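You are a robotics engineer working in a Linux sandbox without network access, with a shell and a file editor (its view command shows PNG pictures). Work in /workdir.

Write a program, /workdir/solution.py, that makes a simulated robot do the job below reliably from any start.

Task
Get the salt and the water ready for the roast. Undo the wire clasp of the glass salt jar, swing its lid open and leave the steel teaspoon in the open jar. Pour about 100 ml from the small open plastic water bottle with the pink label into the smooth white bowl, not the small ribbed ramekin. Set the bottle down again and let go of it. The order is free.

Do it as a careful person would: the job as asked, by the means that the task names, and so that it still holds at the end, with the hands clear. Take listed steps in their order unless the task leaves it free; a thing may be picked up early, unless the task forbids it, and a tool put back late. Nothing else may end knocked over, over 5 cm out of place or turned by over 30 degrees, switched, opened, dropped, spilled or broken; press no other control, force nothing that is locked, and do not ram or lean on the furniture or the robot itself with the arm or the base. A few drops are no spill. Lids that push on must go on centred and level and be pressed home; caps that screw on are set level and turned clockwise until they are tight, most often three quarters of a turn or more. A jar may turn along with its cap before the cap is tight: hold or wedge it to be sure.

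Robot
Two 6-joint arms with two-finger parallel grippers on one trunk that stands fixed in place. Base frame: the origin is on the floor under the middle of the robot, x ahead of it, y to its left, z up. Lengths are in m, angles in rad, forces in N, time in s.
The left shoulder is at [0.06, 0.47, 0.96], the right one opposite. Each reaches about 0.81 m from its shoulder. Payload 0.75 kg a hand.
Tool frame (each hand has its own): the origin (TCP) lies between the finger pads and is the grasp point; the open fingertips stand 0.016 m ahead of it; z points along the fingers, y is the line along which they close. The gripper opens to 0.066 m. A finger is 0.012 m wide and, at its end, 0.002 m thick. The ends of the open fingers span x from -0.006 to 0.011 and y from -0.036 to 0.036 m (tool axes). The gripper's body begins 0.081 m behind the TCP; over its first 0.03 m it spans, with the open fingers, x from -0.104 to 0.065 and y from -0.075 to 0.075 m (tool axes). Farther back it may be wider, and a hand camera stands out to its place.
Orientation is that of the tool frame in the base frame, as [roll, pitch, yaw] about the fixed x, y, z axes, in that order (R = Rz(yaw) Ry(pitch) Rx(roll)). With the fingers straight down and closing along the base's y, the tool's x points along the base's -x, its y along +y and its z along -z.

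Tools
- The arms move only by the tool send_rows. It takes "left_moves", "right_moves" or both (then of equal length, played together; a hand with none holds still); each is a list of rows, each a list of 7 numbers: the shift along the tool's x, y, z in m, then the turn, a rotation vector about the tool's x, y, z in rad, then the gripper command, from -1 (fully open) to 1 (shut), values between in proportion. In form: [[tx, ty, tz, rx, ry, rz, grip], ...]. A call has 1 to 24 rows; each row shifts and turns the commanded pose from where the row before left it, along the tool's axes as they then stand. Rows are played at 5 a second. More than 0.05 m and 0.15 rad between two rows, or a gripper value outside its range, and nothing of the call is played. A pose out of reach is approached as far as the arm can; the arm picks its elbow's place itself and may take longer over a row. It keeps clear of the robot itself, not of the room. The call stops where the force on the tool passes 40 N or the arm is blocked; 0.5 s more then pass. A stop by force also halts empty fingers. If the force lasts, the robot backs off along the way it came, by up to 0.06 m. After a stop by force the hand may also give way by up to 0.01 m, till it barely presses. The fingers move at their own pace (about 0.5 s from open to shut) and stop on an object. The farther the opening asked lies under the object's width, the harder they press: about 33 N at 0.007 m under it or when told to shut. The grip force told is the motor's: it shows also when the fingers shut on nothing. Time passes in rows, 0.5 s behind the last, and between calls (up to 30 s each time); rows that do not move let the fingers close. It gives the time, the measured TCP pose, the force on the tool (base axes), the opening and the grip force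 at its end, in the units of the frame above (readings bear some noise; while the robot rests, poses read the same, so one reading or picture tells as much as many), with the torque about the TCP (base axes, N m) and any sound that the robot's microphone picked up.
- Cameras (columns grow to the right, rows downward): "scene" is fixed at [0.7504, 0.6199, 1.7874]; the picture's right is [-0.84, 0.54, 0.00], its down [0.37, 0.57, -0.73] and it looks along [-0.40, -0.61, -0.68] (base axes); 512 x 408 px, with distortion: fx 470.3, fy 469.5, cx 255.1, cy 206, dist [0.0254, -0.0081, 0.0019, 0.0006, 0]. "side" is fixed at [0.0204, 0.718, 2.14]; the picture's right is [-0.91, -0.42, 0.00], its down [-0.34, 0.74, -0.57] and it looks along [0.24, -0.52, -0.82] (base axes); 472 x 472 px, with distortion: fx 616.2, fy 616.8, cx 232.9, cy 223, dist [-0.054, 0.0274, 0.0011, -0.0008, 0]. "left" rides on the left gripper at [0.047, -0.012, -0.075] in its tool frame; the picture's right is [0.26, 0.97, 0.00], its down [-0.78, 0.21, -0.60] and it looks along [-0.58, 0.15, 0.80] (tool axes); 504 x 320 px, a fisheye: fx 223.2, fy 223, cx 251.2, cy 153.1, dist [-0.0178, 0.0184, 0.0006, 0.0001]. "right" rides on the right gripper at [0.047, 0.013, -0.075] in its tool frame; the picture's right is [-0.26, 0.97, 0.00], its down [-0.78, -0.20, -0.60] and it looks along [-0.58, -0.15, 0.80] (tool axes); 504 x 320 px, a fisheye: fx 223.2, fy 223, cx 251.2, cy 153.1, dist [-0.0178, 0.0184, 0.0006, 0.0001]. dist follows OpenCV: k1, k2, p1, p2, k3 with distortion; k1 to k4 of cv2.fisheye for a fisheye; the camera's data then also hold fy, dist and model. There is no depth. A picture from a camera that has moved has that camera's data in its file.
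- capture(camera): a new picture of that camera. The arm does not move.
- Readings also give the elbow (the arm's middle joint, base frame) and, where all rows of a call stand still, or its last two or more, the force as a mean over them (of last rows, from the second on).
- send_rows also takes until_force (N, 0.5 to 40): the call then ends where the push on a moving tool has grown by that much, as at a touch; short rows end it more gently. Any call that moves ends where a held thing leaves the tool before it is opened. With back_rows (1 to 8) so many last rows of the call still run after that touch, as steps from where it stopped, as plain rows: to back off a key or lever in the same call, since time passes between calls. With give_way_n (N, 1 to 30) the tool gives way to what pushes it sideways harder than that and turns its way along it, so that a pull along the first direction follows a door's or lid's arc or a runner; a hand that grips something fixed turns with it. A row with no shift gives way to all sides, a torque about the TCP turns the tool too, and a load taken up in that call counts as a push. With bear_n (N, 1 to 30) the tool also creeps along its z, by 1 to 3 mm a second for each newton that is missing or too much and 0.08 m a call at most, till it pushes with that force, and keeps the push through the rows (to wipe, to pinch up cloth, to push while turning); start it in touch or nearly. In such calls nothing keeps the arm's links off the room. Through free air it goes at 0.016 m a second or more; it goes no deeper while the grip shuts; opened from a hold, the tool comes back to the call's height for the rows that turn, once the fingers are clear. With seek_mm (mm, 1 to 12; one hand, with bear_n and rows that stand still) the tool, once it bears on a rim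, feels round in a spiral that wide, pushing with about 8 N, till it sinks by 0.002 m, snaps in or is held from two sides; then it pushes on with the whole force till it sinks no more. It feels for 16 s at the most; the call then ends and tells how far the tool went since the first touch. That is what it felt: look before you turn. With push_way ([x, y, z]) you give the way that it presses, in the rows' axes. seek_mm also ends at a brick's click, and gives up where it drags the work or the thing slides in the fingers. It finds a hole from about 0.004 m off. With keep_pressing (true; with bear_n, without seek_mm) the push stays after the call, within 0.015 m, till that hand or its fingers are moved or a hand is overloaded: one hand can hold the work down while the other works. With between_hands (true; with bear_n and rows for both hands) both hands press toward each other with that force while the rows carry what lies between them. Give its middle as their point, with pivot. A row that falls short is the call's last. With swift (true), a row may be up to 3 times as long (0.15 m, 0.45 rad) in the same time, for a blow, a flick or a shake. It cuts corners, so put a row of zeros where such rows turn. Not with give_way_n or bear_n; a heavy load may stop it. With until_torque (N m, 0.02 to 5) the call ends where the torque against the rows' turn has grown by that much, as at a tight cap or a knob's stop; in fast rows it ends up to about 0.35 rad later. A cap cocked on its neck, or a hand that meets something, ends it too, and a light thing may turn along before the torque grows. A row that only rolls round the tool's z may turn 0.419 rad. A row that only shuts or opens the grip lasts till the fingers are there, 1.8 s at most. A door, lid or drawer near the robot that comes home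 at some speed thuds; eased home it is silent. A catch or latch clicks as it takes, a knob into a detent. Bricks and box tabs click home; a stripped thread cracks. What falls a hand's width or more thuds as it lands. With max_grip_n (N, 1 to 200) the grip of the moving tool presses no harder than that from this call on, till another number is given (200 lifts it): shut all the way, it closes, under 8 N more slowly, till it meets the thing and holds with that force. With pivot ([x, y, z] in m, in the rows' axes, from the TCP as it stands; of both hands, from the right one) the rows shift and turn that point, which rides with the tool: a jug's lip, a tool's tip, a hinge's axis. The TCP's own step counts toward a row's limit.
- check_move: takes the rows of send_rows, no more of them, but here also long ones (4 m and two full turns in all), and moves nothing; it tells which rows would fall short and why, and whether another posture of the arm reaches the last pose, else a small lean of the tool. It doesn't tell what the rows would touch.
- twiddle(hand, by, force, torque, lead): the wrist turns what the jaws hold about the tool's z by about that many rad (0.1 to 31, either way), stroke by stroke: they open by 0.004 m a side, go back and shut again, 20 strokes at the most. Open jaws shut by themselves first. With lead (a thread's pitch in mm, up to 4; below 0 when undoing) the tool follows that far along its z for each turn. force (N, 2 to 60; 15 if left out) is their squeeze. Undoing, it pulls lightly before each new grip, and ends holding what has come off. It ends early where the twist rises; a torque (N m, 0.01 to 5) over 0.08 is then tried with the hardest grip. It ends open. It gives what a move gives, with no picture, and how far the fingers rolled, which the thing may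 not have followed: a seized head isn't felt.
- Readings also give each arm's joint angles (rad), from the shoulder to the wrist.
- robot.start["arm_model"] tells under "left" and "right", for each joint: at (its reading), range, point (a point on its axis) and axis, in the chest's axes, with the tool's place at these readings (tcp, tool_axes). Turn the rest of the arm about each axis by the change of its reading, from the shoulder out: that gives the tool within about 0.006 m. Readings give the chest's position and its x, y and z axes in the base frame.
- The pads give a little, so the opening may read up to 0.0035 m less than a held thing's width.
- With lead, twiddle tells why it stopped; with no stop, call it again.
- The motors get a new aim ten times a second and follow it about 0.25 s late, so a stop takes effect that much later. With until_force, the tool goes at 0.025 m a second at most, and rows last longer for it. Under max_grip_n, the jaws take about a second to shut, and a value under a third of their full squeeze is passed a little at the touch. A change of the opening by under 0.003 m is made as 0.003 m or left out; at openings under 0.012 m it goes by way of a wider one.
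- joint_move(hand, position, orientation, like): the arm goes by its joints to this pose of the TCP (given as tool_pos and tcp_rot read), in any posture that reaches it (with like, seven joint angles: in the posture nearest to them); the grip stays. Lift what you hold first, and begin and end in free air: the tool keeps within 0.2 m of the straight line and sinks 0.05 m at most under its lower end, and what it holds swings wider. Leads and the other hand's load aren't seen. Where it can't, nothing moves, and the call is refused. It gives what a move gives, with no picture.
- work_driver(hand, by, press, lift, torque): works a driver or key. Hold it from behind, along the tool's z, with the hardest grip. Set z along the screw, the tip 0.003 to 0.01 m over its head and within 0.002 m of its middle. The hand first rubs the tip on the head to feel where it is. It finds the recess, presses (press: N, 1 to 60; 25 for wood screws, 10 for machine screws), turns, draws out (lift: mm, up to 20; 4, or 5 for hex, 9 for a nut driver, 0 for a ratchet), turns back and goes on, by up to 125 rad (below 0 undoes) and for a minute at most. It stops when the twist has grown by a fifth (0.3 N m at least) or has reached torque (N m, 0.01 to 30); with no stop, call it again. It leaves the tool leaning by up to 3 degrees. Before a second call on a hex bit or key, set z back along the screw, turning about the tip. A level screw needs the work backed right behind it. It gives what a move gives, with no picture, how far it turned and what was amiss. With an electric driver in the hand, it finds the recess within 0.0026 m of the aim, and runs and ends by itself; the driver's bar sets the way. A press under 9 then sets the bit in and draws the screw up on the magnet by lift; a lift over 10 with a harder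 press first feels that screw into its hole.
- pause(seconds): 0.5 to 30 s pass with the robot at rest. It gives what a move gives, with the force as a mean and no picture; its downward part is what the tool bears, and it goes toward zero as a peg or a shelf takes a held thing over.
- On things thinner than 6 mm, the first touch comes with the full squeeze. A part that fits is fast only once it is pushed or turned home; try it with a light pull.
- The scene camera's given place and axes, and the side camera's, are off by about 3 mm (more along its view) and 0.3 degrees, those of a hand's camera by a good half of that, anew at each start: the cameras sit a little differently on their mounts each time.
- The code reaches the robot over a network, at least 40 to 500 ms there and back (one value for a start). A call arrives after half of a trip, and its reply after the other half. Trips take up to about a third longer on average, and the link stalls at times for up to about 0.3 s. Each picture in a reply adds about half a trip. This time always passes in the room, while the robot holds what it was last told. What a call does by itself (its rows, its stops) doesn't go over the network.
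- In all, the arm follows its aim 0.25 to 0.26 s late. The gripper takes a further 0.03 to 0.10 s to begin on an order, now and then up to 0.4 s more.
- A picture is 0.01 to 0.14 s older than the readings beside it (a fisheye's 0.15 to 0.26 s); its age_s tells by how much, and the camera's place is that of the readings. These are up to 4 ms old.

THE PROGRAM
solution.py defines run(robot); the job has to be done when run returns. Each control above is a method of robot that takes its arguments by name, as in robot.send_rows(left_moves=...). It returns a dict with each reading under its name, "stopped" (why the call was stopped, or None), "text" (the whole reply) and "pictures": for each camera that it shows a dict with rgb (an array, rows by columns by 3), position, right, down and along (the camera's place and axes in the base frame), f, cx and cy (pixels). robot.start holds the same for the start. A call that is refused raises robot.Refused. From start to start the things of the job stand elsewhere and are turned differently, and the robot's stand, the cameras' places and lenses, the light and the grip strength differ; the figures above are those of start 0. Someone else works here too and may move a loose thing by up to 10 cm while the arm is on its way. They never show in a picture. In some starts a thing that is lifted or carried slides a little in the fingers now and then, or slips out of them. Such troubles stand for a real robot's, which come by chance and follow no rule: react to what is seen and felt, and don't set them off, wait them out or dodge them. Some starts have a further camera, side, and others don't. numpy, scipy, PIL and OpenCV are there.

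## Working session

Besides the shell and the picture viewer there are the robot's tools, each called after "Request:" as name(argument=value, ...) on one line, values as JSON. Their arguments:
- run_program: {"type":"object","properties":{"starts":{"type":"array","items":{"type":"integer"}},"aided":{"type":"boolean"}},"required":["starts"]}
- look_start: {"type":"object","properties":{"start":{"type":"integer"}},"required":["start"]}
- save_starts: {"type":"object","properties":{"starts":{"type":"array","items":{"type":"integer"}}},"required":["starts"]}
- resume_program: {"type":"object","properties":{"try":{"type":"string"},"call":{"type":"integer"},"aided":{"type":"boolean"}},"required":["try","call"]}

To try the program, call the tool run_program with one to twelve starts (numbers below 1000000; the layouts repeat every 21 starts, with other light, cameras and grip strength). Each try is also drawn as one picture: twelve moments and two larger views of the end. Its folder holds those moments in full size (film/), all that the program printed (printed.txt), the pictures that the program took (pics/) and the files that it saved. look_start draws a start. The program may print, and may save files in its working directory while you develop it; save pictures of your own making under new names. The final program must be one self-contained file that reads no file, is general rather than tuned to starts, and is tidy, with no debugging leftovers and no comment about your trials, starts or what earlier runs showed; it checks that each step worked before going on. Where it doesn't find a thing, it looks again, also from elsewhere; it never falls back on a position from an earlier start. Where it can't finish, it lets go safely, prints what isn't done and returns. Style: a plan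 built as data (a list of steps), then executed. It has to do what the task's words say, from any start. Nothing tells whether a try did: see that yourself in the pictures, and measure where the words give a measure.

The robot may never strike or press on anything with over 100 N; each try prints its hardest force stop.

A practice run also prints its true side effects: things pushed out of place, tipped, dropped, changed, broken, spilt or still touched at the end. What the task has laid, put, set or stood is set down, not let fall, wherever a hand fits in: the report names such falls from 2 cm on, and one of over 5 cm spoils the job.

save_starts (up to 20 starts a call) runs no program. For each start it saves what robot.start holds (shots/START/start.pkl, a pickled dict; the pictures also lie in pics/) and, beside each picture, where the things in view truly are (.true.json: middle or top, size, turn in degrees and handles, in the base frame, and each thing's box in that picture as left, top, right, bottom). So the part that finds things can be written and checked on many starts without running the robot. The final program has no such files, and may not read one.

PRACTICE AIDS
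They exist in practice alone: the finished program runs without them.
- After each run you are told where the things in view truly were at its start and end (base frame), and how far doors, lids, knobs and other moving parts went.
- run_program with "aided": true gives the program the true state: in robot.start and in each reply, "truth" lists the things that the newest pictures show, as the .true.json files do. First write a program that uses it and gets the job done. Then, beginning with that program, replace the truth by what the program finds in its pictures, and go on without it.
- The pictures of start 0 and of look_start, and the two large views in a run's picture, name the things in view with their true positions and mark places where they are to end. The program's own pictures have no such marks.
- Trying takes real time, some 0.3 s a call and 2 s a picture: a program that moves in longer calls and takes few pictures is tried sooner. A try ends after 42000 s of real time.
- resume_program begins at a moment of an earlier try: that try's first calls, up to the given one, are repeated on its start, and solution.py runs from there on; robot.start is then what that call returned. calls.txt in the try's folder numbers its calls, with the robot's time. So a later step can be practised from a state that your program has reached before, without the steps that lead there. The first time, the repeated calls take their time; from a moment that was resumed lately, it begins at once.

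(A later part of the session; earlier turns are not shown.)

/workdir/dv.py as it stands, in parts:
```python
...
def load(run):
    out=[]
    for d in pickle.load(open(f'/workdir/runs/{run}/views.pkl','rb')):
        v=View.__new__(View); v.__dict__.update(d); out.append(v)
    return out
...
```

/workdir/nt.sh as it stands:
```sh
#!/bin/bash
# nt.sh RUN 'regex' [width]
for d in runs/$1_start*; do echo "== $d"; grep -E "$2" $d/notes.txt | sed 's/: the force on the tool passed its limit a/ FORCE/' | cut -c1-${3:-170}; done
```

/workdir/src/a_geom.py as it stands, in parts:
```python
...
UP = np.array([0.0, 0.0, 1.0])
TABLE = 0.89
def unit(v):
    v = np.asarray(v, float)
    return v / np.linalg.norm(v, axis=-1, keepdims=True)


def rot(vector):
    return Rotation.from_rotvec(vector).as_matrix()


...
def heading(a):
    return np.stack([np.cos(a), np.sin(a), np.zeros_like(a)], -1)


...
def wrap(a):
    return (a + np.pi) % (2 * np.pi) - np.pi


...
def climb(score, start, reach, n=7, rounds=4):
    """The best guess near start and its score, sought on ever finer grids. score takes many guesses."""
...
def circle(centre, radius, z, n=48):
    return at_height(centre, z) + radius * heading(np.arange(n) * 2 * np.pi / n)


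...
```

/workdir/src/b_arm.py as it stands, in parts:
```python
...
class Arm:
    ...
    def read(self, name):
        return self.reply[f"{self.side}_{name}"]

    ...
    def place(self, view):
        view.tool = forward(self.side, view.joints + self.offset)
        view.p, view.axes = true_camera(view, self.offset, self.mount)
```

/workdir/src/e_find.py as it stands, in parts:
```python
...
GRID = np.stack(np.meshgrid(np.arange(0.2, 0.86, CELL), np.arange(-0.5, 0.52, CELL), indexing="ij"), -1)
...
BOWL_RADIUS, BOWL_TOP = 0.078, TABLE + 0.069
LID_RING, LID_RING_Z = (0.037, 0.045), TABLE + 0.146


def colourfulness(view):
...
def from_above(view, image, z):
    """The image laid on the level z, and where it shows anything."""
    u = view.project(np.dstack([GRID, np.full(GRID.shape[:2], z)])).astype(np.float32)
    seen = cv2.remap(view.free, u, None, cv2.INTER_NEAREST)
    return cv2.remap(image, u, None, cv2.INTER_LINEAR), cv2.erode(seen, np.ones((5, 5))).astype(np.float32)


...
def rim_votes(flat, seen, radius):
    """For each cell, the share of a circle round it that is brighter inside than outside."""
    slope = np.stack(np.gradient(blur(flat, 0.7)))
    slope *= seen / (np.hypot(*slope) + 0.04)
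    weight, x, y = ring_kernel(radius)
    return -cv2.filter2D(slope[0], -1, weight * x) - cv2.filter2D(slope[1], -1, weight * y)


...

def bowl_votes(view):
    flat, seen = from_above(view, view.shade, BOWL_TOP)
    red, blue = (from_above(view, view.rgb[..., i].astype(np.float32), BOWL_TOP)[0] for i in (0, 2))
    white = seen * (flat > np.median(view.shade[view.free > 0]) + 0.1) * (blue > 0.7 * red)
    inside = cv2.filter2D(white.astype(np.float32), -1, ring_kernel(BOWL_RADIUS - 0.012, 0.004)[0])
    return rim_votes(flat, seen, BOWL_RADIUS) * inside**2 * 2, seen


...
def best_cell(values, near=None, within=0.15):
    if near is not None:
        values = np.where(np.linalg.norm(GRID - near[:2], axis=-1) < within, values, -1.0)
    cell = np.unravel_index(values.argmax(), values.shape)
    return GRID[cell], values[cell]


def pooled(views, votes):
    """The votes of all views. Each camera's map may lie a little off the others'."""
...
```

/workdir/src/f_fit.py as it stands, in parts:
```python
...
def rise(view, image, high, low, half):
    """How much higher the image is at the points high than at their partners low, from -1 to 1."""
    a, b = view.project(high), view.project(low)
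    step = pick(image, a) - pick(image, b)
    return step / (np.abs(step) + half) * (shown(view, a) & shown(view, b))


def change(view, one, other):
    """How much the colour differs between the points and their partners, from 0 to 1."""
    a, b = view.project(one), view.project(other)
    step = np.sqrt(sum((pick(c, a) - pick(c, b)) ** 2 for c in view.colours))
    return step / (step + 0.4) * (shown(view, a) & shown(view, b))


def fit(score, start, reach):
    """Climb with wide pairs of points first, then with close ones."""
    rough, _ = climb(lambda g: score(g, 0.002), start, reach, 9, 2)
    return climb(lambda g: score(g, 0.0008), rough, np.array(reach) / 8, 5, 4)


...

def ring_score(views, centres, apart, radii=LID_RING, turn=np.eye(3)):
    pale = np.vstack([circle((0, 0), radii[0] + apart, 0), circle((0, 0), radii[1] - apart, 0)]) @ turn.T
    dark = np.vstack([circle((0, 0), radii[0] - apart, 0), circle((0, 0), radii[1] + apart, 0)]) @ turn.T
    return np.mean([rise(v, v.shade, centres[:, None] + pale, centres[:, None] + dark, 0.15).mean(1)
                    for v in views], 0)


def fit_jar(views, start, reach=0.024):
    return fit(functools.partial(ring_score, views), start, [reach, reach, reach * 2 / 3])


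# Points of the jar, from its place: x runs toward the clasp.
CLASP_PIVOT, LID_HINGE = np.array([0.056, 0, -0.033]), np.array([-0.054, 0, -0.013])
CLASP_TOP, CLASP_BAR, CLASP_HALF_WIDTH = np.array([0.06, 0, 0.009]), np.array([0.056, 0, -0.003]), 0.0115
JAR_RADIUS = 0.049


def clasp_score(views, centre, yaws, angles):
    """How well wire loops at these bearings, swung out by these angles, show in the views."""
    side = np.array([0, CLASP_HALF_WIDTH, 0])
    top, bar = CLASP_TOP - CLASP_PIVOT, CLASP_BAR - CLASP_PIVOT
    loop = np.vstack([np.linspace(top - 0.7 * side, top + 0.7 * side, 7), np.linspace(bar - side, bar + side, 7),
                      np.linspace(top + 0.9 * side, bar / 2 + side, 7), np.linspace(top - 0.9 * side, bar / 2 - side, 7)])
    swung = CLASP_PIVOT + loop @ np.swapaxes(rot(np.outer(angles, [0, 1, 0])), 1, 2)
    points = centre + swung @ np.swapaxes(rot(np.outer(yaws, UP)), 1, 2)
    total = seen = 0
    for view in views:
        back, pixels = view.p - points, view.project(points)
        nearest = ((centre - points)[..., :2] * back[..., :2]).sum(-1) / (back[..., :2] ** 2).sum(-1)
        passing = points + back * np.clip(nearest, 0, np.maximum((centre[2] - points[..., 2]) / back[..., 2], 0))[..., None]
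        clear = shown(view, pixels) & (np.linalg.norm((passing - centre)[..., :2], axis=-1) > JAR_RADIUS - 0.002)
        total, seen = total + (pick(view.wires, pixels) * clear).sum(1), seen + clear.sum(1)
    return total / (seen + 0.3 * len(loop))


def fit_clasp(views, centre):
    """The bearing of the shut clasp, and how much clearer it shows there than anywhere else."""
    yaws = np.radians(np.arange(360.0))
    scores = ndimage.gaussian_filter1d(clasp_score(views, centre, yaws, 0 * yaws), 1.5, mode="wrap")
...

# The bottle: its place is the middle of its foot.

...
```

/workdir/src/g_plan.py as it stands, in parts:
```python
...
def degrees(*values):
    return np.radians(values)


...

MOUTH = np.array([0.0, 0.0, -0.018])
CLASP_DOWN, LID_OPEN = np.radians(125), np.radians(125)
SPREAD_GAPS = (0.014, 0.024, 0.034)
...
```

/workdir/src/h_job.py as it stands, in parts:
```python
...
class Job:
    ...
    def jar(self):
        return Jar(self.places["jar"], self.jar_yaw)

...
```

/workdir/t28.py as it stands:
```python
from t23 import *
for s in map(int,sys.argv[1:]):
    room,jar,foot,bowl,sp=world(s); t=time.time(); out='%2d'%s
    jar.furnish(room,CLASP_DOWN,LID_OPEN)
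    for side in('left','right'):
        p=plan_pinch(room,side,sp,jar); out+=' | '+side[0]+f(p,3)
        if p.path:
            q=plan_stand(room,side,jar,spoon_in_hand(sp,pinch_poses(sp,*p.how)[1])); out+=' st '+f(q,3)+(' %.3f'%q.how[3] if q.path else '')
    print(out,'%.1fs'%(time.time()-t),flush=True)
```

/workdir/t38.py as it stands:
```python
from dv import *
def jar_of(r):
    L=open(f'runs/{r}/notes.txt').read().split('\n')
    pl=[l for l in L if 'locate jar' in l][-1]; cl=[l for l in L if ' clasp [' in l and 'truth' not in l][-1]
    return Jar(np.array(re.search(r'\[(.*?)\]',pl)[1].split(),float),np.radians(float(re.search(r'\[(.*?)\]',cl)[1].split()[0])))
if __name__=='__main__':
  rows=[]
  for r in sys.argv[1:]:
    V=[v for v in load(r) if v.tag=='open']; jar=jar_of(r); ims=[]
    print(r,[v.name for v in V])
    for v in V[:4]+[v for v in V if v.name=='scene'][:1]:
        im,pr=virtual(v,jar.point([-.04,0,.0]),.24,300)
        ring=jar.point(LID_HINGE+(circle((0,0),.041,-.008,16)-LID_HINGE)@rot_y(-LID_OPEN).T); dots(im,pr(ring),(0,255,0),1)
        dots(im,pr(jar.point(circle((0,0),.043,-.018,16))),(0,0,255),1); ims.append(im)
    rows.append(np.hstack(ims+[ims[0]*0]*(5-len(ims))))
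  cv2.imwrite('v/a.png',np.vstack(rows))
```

View /workdir/v/a.png

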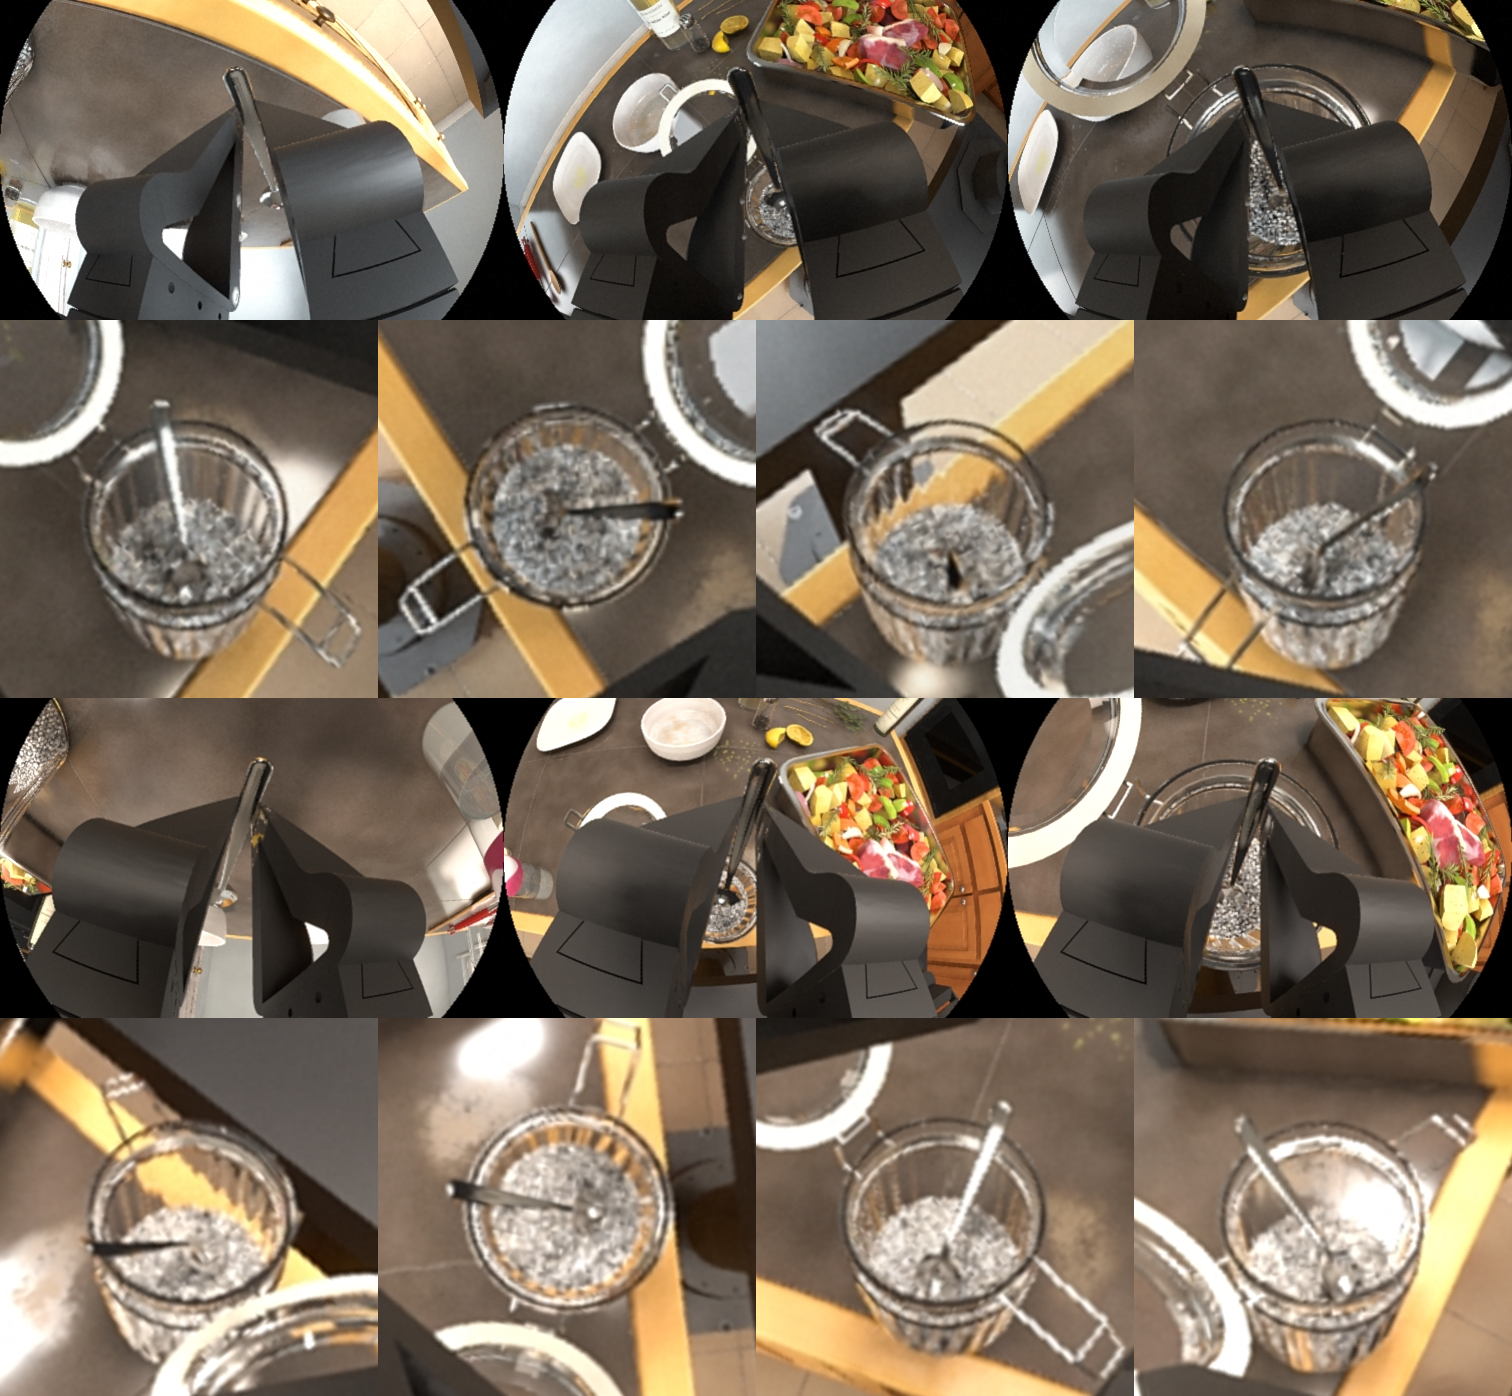

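```bash
cd /workdir; ./nt.sh 018 'jar at hand|locate jar|t[0-9]+ clasp|wedged|spread|swept|under|lifted' 150 | grep -v '^==' | head -64 | cut -d' ' -f4-; cat t23.py | head -40
```

```text
locate jar [0.3873 -0.1491 1.034] 0.406
clasp yaw 189.000 0.213 0.064
clasp [188.1 0] 0.240
jar at hand [0.3862 -0.1508 1.029] 0.337 [-0.0011 -0.0017 -0.0048]
wedged [0.0005 0.0011 0.0012] (12.800 12.700 9.000) None
spread 0.014 [-0.0013 0.0021 -0.0004] (12.500 12.500 8.100) None
spread 0.024 [-0.0012 0.0023 -0.0016] (12.400 15.000 6.500) None
spread 0.034 [-0.001 0.0013 -0.0017] (9.900 11.300 5.100) None
locate jar [0.3889 -0.1463 1.034] 0.388
clasp [181.2 108.9] 0.327
jar at hand [0.3809 -0.146 1.028] 0.199 [-0.0081 0.0003 -0.0055]
under [0.0023 -0.0008 -0.0007] (-9.700 -8.600 -0.200) None
lifted [0.0008 0.0002 -0.0018] (-21.900 -4.900 -3.500) None
locate jar [0.4048 -0.1321 1.034] 0.412
clasp yaw 181.000 0.263 0.105
clasp [181.5 0] 0.279
jar at hand [0.4039 -0.1336 1.034] 0.270 [-0.0009 -0.0015 0.0004]
wedged [-0.0006 0.0016 0.0003] (13.600 14.100 10.100) None
spread 0.014 [-0.0024 0.0024 -0.0009] (10.200 13.300 9.000) None
spread 0.024 [-0.0018 0.0025 -0.0016] (10.400 14.000 7.700) None
spread 0.034 [-0.0016 0.0028 -0.0018] (11.200 14.600 6.900) None
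locate jar [0.4073 -0.1298 1.033] 0.403
clasp [180.5 104.7] 0.411
jar at hand [0.4002 -0.1258 1.026] 0.173 [-0.0071 0.004 -0.0065]
under [0.0024 -0.0013 -0.0004] (-9.400 -7.300 0.500) None
lifted [0.0005 -0.0018 -0.0025] (-17.700 -3.900 -2.400) None
locate jar [0.4247 0.0733 1.034] 0.454
clasp yaw 5.000 0.253 0.077
clasp [5 -1.49] 0.317
locate jar [0.3276 -0.0297 1.037] 0.465
clasp yaw 247.000 0.300 0.099
clasp [247 -0.9311] 0.289
jar at hand [0.3239 -0.0309 1.038] 0.436 [-0.0037 -0.0013 0.0012]
wedged [0.0017 -0.0008 0.0007] (14.600 19.800 11.100) None
spread 0.014 [0.001 -0.0018 0.0008] (11.700 17.300 12.200) None
spread 0.024 [0.0018 -0.0014 0.0008] (11.000 17.100 7.600) None
spread 0.034 [0.0012 -0.0011 -0.001] (13.000 18.600 8.000) None
locate jar [0.3287 -0.0267 1.037] 0.443
clasp [247.9 95.71] 0.316
locate jar [0.3338 -0.0287 1.036] 0.490
clasp [247.9 97.57] 0.426
jar at hand [0.328 -0.0388 1.033] 0.081 [-0.0057 -0.0101 -0.0033]
under [0.0002 0.0008 0.0003] (-3.200 19.300 -0.600) None
lifted [-0.0002 0.0026 -0.0058] (6.800 -12.300 -1.000) None
locate jar [0.4051 -0.0147 1.038] 0.504
clasp yaw 54.000 0.370 0.052
clasp [54 -0.9311] 0.380
locate jar [0.4008 -0.0153 1.04] 0.510
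clasp [50.79 -0.9311] 0.365
jar at hand [0.4014 -0.0172 1.04] 0.410 [0.0006 -0.0019 -0.0004]
wedged [0.0006 0.0008 0.0054] (-9.000 9.400 -2.800) None
spread 0.014 [0.0015 0.0003 0.0063] (6.700 -8.400 2.300) None
spread 0.024 [0.0009 -0.0003 0.0043] (14.000 -17.900 8.500) None
spread 0.034 [0.0015 0.0007 0.0014] (16.400 -19.700 8.400) None
locate jar [0.4012 -0.0162 1.04] 0.542
clasp [51.71 49.9] 0.436
swept [-0.0015 -0.0006 0.0087] (3.700 -2.000 7.200) None
locate jar [0.4018 -0.0164 1.04] 0.536
clasp [50.79 134.4] 0.384
jar at hand [0.3963 -0.0146 1.047] 0.165 [-0.0054 0.0018 0.0066]
under [0.0012 0.001 0.0024] (-11.900 11.700 -1.000) None
lifted [-0.0027 0.0002 0.0018] (-2.500 14.600 -4.200) None
from dv import *
from lay import things
import time
#tray_posts([v for v in load(RUNS[k]) if v.tag in('survey','parked')]) for k in (0,1)]
#(t),t[:,0].min(),t[:,0].max(),t[:,1].max()) for t in TR])
def world(s):
    T=things(s); room=Room(); V,d=shot(s); room.things['tray']=tray_posts([V[k] for k in('scene','side') if k in V])
    jar=Jar(at_height(T['salt jar']['centre'],1.036),np.radians(T['salt jar']['yaw']-90)); foot=at_height(T['water bottle']['centre'],.89); bowl=at_height(T['white bowl']['centre'],BOWL_TOP)
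    sp=np.r_[T['teaspoon']['centre'][:2],.89,np.radians(T['teaspoon']['yaw'])]
    jar.furnish(room,0,0); room.things['bottle']=bottle_posts(foot); room.things['bowl']=posts(bowl,BOWL_RADIUS,BOWL_TOP)
    return room,jar,foot,bowl,sp
def f(p,n=4): return '  -  '+' '*(5*n) if p.path is None else '%4.1f '%p.cost+''.join('%5.0f'%np.degrees(x) for x in np.atleast_1d(p.how)[:n])
if __name__=='__main__':
  for s in range(21):
    room,jar,foot,bowl,sp=world(s); t=time.time(); out='%2d'%s
    def best(fn,n=4,k=0):
        P={side:fn(side) for side in('left','right')}; b=min(P,key=lambda s:P[s].cost); o='left' if b=='right' else 'right'
        return ' | %s '%b[0]+f(P[b]._replace(how=P[b].how and P[b].how[k:]),n)+' (%.1f)'%P[o].cost
    out+=best(lambda side:plan_spread(room,side,jar),3)
    out+=best(lambda side:plan_sweep(room,side,jar,.75),4,1)
    jar.furnish(room,CLASP_DOWN,0)
    out+=best(lambda side:plan_hook(room,side,jar))
    jar.furnish(room,CLASP_DOWN,LID_OPEN)
    out+=best(lambda side:plan_pinch(room,side,sp,jar),3)
    print(out,'%.1fs'%(time.time()-t),flush=True)
```

```bash
cd /workdir; python3 - <<'E'
import re
p='src/f_fit.py'; s=open(p).read()
old=s[s.index('def ring_score('):s.index('def clasp_score(')]
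new='''def ring_score(views, centres, apart, radii=LID_RING, turn=np.eye(3)):
    """How well pale rings between these radii, turned so from level, show round the centres."""
    pale, dark = (centres[:, None] + np.vstack([circle((0, 0), radii[0] + s, 0), circle((0, 0), radii[1] - s, 0)])
                  @ np.swapaxes(turn, -1, -2) for s in (apart, -apart))
    return np.mean([rise(v, v.shade, pale, dark, 0.15).mean(1) for v in views], 0)


def fit_jar(views, start, reach=0.024):
    return fit(functools.partial(ring_score, views), start, [reach, reach, reach * 2 / 3])


def fit_open_jar(views, start, reach=0.024):
    """The open jar is known by the thin dark line of its rim."""
    rough, _ = climb(lambda g: -ring_score(views, g + MOUTH, 0.0015, RIM), start, [reach, reach, reach / 2], (17, 17, 5), 1)
    return climb(lambda g: -ring_score(views, g + MOUTH, 0.001, RIM), rough, [0.003, 0.003, 0.006], 5, 4)


# Points of the jar, from its place: x runs toward the clasp.
CLASP_PIVOT, LID_HINGE = np.array([0.056, 0, -0.033]), np.array([-0.054, 0, -0.013])
CLASP_TOP, CLASP_BAR, CLASP_HALF_WIDTH = np.array([0.06, 0, 0.009]), np.array([0.056, 0, -0.003]), 0.0115
SEAL_MIDDLE, SEAL = np.array([0.0, 0.0, -0.017]), (0.0385, 0.049)
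JAR_RADIUS = 0.049


def seal_score(views, place, yaws, angles):
    """How well the white seal of a lid shows that is swung open by these angles."""
    turn, swing = rot(np.outer(yaws, UP)), rot(np.outer(angles, [0, -1, 0]))
    middle = LID_HINGE + swing @ (SEAL_MIDDLE - LID_HINGE)
    return ring_score(views, place + (turn @ middle[..., None])[..., 0], 0.0018, SEAL, turn @ swing)


def fit_lid(views, place):
    """The jar's bearing and the angle of its open lid, and how clearly that shows."""
    rough, _ = climb(lambda g: seal_score(views, place, *g.T), [0, 1.75], [np.pi, 0.5], (91, 11), 1)
    return climb(lambda g: seal_score(views, place, *g.T), rough, [0.07, 0.1], 5, 3)


'''
s=s.replace(old,new)
old='# The bottle: its place is the middle of its foot.'
new='''def leaning_spoon(views, place):
    """How clearly a spoon's handle shows that leans from the salt over the rim of the jar at this place."""
    def score(g):
        rim = place + MOUTH + 0.037 * heading(g[:, 0])
        way = place + np.insert(g[:, 1:], 2, -0.12, 1) - rim
        line = rim[:, None] + np.linspace(-0.12, 0.42, 14)[:, None] * way[:, None]
        total = 0
        for view in views:
            aside = 0.007 * unit(np.cross(way[:, None], view.p - line))
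            total += (np.minimum(change(view, line, line + aside), change(view, line, line - aside))
                      - change(view, line + aside, line - aside) / 2).mean(1)
        return total / len(views)

    rough, _ = climb(score, [0, 0, 0], [np.pi, 0.03, 0.03], (73, 7, 7), 1)
    return climb(score, rough, [0.09, 0.01, 0.01], 5, 3)[1]


'''+old
s=s.replace(old,new)
open(p,'w').write(s)
p='src/g_plan.py'; s=open(p).read()
s=s.replace("MOUTH = np.array([0.0, 0.0, -0.018])\n","")
open(p,'w').write(s)
p='src/e_find.py'; s=open(p).read()
s=s.replace("LID_RING, LID_RING_Z = (0.037, 0.045), TABLE + 0.146\n","LID_RING, LID_RING_Z = (0.037, 0.045), TABLE + 0.146\nRIM, MOUTH = (0.043, 0.046), np.array([0.0, 0.0, -0.0185])  # of the open jar, from the middle of the shut lid's ring\n")
s=s.replace('''def bowl_votes(''','''def open_jar_votes(view):
    flat, seen = from_above(view, view.shade, LID_RING_Z + MOUTH[2])
    outer, inner = -rim_votes(flat, seen, RIM[1] + 0.001), rim_votes(flat, seen, RIM[0] - 0.001)
    return np.minimum(outer, inner) + (outer + inner) / 4, seen


def bowl_votes(''')
open(p,'w').write(s)
E
cat > t42.py <<'E'
from t38 import *
import time
rng=np.random.default_rng(0)
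for r in ['018_start0','018_start3','018_start11','018_start20']:
    A=load(r); V=[v for v in A if v.tag=='open']; jar=jar_of(r); H=[v for v in V if v.fisheye]
    S=[v for v in A if v.tag=='spoon stood']; C=[v for v in A if 'locate' in v.tag and 'study_jar' in v.tag and v.fisheye][:4]
    print(r,jar.place,np.degrees(jar.yaw))
    for name,W in (('open',H[:4]),('open2',H[4:]),('stood',S),('shut',C)):
        t=time.time(); pl,sc=fit_open_jar(W,jar.place+rng.uniform(-1,1,3)*[.02,.02,.008]); (y,a),ls=fit_lid(W,pl); t=time.time()-t
        print('  %-6s'%name,(pl-jar.place)*1000,'rim %.2f  lid %.0f %.0f %.2f  shutfit %.2f  spoon %.3f  %.1fs'%(sc,np.degrees(wrap(y-jar.yaw)),np.degrees(a),ls,fit_jar(W,jar.place)[1],leaning_spoon(W,pl),t),'1view shut',['%.2f'%fit_jar([w],jar.place)[1] for w in W])
    for W in ([v for v in V if v.name=='scene'],[v for v in V if v.name=='side'],H[:4],H[4:5]):
        if not W: continue
        m=pooled(W,open_jar_votes); c,b=best_cell(m,jar.place,.02); m2=np.where(np.linalg.norm(GRID-jar.place[:2],axis=-1)>.02,m,-1)
        print('     votes',W[0].name,len(W),'%.2f rival %.2f near rival %.2f'%(b,m2.max(),best_cell(m2,jar.place,.13)[1]),(c-jar.place[:2])*1000)
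E
python3 t42.py 2>&1 | head -50 | cut -c1-200
```

```text
numpy/_core/fromnumeric.py:3860: RuntimeWarning: Mean of empty slice.
  return _methods._mean(a, axis=axis, dtype=dtype,
numpy/_core/_methods.py:144: RuntimeWarning: invalid value encountered in scalar divide
  ret = ret.dtype.type(ret / rcount)
018_start0 [ 0.3889 -0.1463  1.034 ] 181.2
  open   [ 0.041  -0.771   0.1556] rim 0.54  lid 1 125 0.39  shutfit 0.11  spoon 0.281  0.3s 1view shut ['0.35', '0.31', '0.24', '0.35']
  open2  [-0.2139 -0.7817 -0.1459] rim 0.57  lid 0 124 0.20  shutfit 0.12  spoon 0.264  0.2s 1view shut ['0.30', '0.29', '0.16', '0.30']
  stood  [1.0779 0.9299 0.323 ] rim 0.52  lid 0 124 0.64  shutfit 0.10  spoon 0.483  0.3s 1view shut ['0.31', '0.17', '0.23', '0.37']
Traceback (most recent call last):
  File "/workdir/t42.py", line 10, in <module>
    print('  %-6s'%name,(pl-jar.place)*1000,'rim %.2f  lid %.0f %.0f %.2f  shutfit %.2f  spoon %.3f  %.1fs'%(sc,np.degrees(wrap(y-jar.yaw)),np.degrees(a),ls,fit_jar(W,jar.place)[1],leaning_spoon(W,pl)
                                                                                                                                                                                     ~~~~~~~~~~~~~^^^^^^
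  File "src", line 956, in leaning_spoon
  File "src", line 70, in climb
  File "src", line 954, in score
ZeroDivisionError: division by zero
```

```bash
cd /workdir; sed -i "s/C=\[v for v in A if 'locate' in v.tag and 'study_jar' in v.tag and v.fisheye\]\[:4\]/C=[v for v in A if v.fisheye and v.call>[w.call for w in A if w.tag=='open'][0]-110][:4]/; s/        t=time.time(); pl/        if not W: continue\n        t=time.time(); pl/" t42.py; python3 t42.py 2>&1 | head -50 | cut -c1-200
```

```text
018_start0 [ 0.3889 -0.1463  1.034 ] 181.2
  open   [ 0.041  -0.771   0.1556] rim 0.54  lid 1 125 0.39  shutfit 0.11  spoon 0.281  0.3s 1view shut ['0.35', '0.31', '0.24', '0.35']
  open2  [-0.2139 -0.7817 -0.1459] rim 0.57  lid 0 124 0.20  shutfit 0.12  spoon 0.264  0.3s 1view shut ['0.30', '0.29', '0.16', '0.30']
  stood  [1.0779 0.9299 0.323 ] rim 0.52  lid 0 124 0.64  shutfit 0.10  spoon 0.483  0.2s 1view shut ['0.31', '0.17', '0.23', '0.37']
  shut   [  2.4029 -13.6159 -19.2062] rim 0.10  lid -25 83 0.05  shutfit 0.25  spoon 0.197  0.2s 1view shut ['0.00', '0.00', '0.42', '0.61']
     votes scene 1 0.45 rival 0.45 near rival 0.45 [-12.9 -13.7]
     votes side 1 0.41 rival 0.26 near rival 0.26 [-4.9 -1.7]
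     votes right 4 0.28 rival 0.28 near rival 0.21 [-0.9  0.3]
     votes right 1 0.49 rival 0.28 near rival 0.18 [-0.9  0.3]
018_start3 [ 0.4018 -0.0164  1.04  ] 50.79
  open   [-0.5163 -0.2816 -0.8255] rim 0.59  lid 0 125 0.47  shutfit 0.15  spoon 0.239  0.2s 1view shut ['0.30', '0.41', '0.17', '0.37']
  open2  [-0.5988 -0.4728 -0.8366] rim 0.61  lid 0 124 0.45  shutfit 0.15  spoon 0.299  0.2s 1view shut ['0.34', '0.39', '0.16', '0.39']
  stood  [-1.074  -0.0925 -0.7969] rim 0.61  lid 0 125 0.59  shutfit 0.21  spoon 0.230  0.2s 1view shut ['0.31', '0.52', '0.23', '0.31']
  shut   [ 9.5338 -1.9875 15.105 ] rim 0.10  lid 33 130 0.08  shutfit 0.54  spoon 0.281  0.2s 1view shut ['0.51', '0.69', '0.63', '0.53']
     votes scene 1 0.30 rival 0.37 near rival 0.37 [  2.2 -13.6]
     votes side 1 0.30 rival 0.39 near rival 0.28 [0.2 0.4]
     votes left 4 0.13 rival 0.23 near rival 0.11 [0.2 0.4]
     votes left 1 0.51 rival 0.28 near rival 0.21 [-1.8 -1.6]
018_start11 [ 0.4073 -0.1298  1.033 ] 180.5
  open   [-0.2596 -0.5279 -0.2946] rim 0.56  lid -0 125 0.26  shutfit 0.12  spoon 0.199  0.2s 1view shut ['0.30', '0.12', '0.20', '0.33']
  open2  [ 3.6709 -1.2033  6.1573] rim 0.63  lid 1 125 0.53  shutfit 0.15  spoon 0.193  0.2s 1view shut ['0.20', '0.21', '0.33', '0.40']
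  stood  [ 3.2254 -1.4431  6.1615] rim 0.63  lid 2 122 0.14  shutfit 0.17  spoon 0.280  0.2s 1view shut ['0.32', '0.38', '0.32', '0.22']
  shut   [ 3.9845 -1.2358  7.4639] rim 0.09  lid -123 85 0.06  shutfit 0.21  spoon 0.185  0.2s 1view shut ['0.00', '0.00', '0.37', '0.55']
     votes scene 1 0.37 rival 0.35 near rival 0.35 [ -1.3 -18.2]
     votes side 1 0.16 rival 0.27 near rival 0.21 [-1.3 -6.2]
     votes right 4 0.17 rival 0.23 near rival 0.09 [-1.3 -0.2]
     votes left 1 0.62 rival 0.22 near rival 0.19 [ 2.7 -2.2]
018_start20 [ 0.3338 -0.0287  1.036 ] 247.9
  open   [-0.1916 -0.358  -0.1803] rim 0.58  lid 0 125 0.47  shutfit 0.10  spoon 0.265  0.2s 1view shut ['0.36', '0.34', '0.15', '0.28']
  open2  [-0.6257  0.4237  0.5249] rim 0.57  lid 0 125 0.32  shutfit 0.09  spoon 0.226  0.2s 1view shut ['0.35', '0.23', '0.28', '0.22']
  stood  [-0.353   0.6414 -0.2341] rim 0.56  lid 0 125 0.23  shutfit 0.13  spoon 0.387  0.2s 1view shut ['0.34', '0.12', '0.29', '0.23']
  shut   [-1.639   9.5238 14.346 ] rim 0.10  lid -160 108 0.07  shutfit 0.22  spoon 0.181  0.2s 1view shut ['0.24', '0.24', '0.44', '0.43']
     votes scene 1 0.27 rival 0.37 near rival 0.37 [ 2.2 -5.3]
     votes side 1 0.45 rival 0.39 near rival 0.32 [-9.8  2.7]
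     votes left 4 0.33 rival 0.22 near rival 0.22 [ 0.2 -1.3]
     votes left 1 0.36 rival 0.23 near rival 0.19 [0.2 0.7]
```

```bash
cd /workdir; (timeout 550 python3 t28.py 0 1 2 3 4 5 6 7 8 9 10 > /tmp/o1 2>&1 &  timeout 550 python3 t28.py 11 12 13 14 15 16 17 18 19 20 > /tmp/o2 2>&1; wait); cat /tmp/o1 /tmp/o2 | cut -c1-170; cat t25.py
```

```text
 0 | l 1.4    20    0    0 st  1.4   240   16  100 0.036 | r 0.1    30    0    0 st  0.0   144   23    0 0.016 3.9s
 1 | l  -                  | r  -                  1.1s
 2 | l  -                  | r 4.1    40  -30  180 st  0.4    96   16  -20 0.016 4.5s
 3 | l 0.1    20    0    0 st  0.1    96   23  -20 0.016 | r  -                  0.9s
 4 | l 2.2   -10    0    0 st  1.6   144   23    0 0.046 | r  -                  2.5s
 5 | l 1.6    10  -10    0 st  0.6    72   23    0 0.026 | r  -                  1.1s
 6 | l 1.9    10  -20    0 st  0.5   144   23   20 0.026 | r 1.9    30  -20    0 st  0.0   192   23    0 0.016 3.9s
 7 | l 1.8    20    0  180 st  1.8   288   23 -140 0.046 | r  -                  8.0s
 8 | l 0.2    20    0    0 st  0.1   192   23   20 0.016 | r 1.5    40   10    0 st  0.3   312   16   40 0.016 0.6s
 9 | l 0.1    20    0    0 st  0.1   144   23    0 0.016 | r  -                  1.0s
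10 | l 0.3    20    0    0 st  0.3   168   23   20 0.016 | r 3.9    30   30  180 st  1.1   312    8   80 0.026 4.8s
11 | l 2.5    10   20  180 st  1.3   120    8    0 0.026 | r 3.2   -10   10    0 st  1.5   264   23    0 0.046 7.0s
12 | l 0.6    20   10    0 st  0.1   168   23    0 0.016 | r  -                  1.5s
13 | l 1.5    30    0    0 st  1.4   312   16 -140 0.036 | r  -                  2.3s
14 | l 0.5    10    0    0 st  0.5   144   23    0 0.026 | r  -                  2.8s
15 | l 0.9    20   10    0 st  0.2    24   23  -20 0.016 | r  -                  3.0s
16 | l  -                  | r 3.3   -10  -20    0 st  1.5   168   23    0 0.046 5.1s
17 | l 1.5    10   10    0 st  0.8    96   23    0 0.026 | r  -                  4.3s
18 | l 1.2    10    0  180 st  1.2    72    8  -20 0.026 | r 1.2    40   10    0 st  0.1   216   23  -40 0.016 3.1s
19 | l  -                  | r 2.8    40    0    0 st  2.2   120   23 -100 0.036 8.5s
20 | l 1.5    30    0    0 st  0.6   192    8   20 0.016 | r  -                  4.2s
from t23 import *
def M(q,m):
    return 9.81*np.dot([.825,.91,.41+m],[(p-SHOULDER['left'])@heading(q[0]) for p in links('left',q)[:3]])
def fake(s):
    room,jar,foot,bowl,sp=world(s); job=Job.__new__(Job); job.room=room; job.arms={'left':0,'right':0}; job.places=dict(bottle=foot,bowl=bowl,spoon=sp,jar=jar.place); job.jar_yaw=jar.yaw
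    job.overview=[v for k,v in shot(s)[0].items() if k in('scene','side')]; return job
def info(p,m): return '%.1f M%.1f e%.2f'%(p.cost,max(M(q,m) for q in p.path),min(q[2] for q in p.path))
if __name__=='__main__':
  for s in map(int,sys.argv[1:]):
    job=fake(s); t=time.time(); p=plan_water(job); out='%2d %.1f '%(s,p.cost)
    if p.path:
        side,tilt,spot=p.how; out+='%s %.0f %s | '%(side,np.degrees(tilt),'' if spot is None else spot[:2])
        out+=' | '.join(info(plan_bottle(job.room,a,np.array(x),held_at(b)),.2) for a,b,*x in p.path)+' | pour '+info(plan_pour(job.room,side,job.places['bowl'],held_at(tilt)),.2)
    print(out,'%.1fs'%(time.time()-t),flush=True)
```

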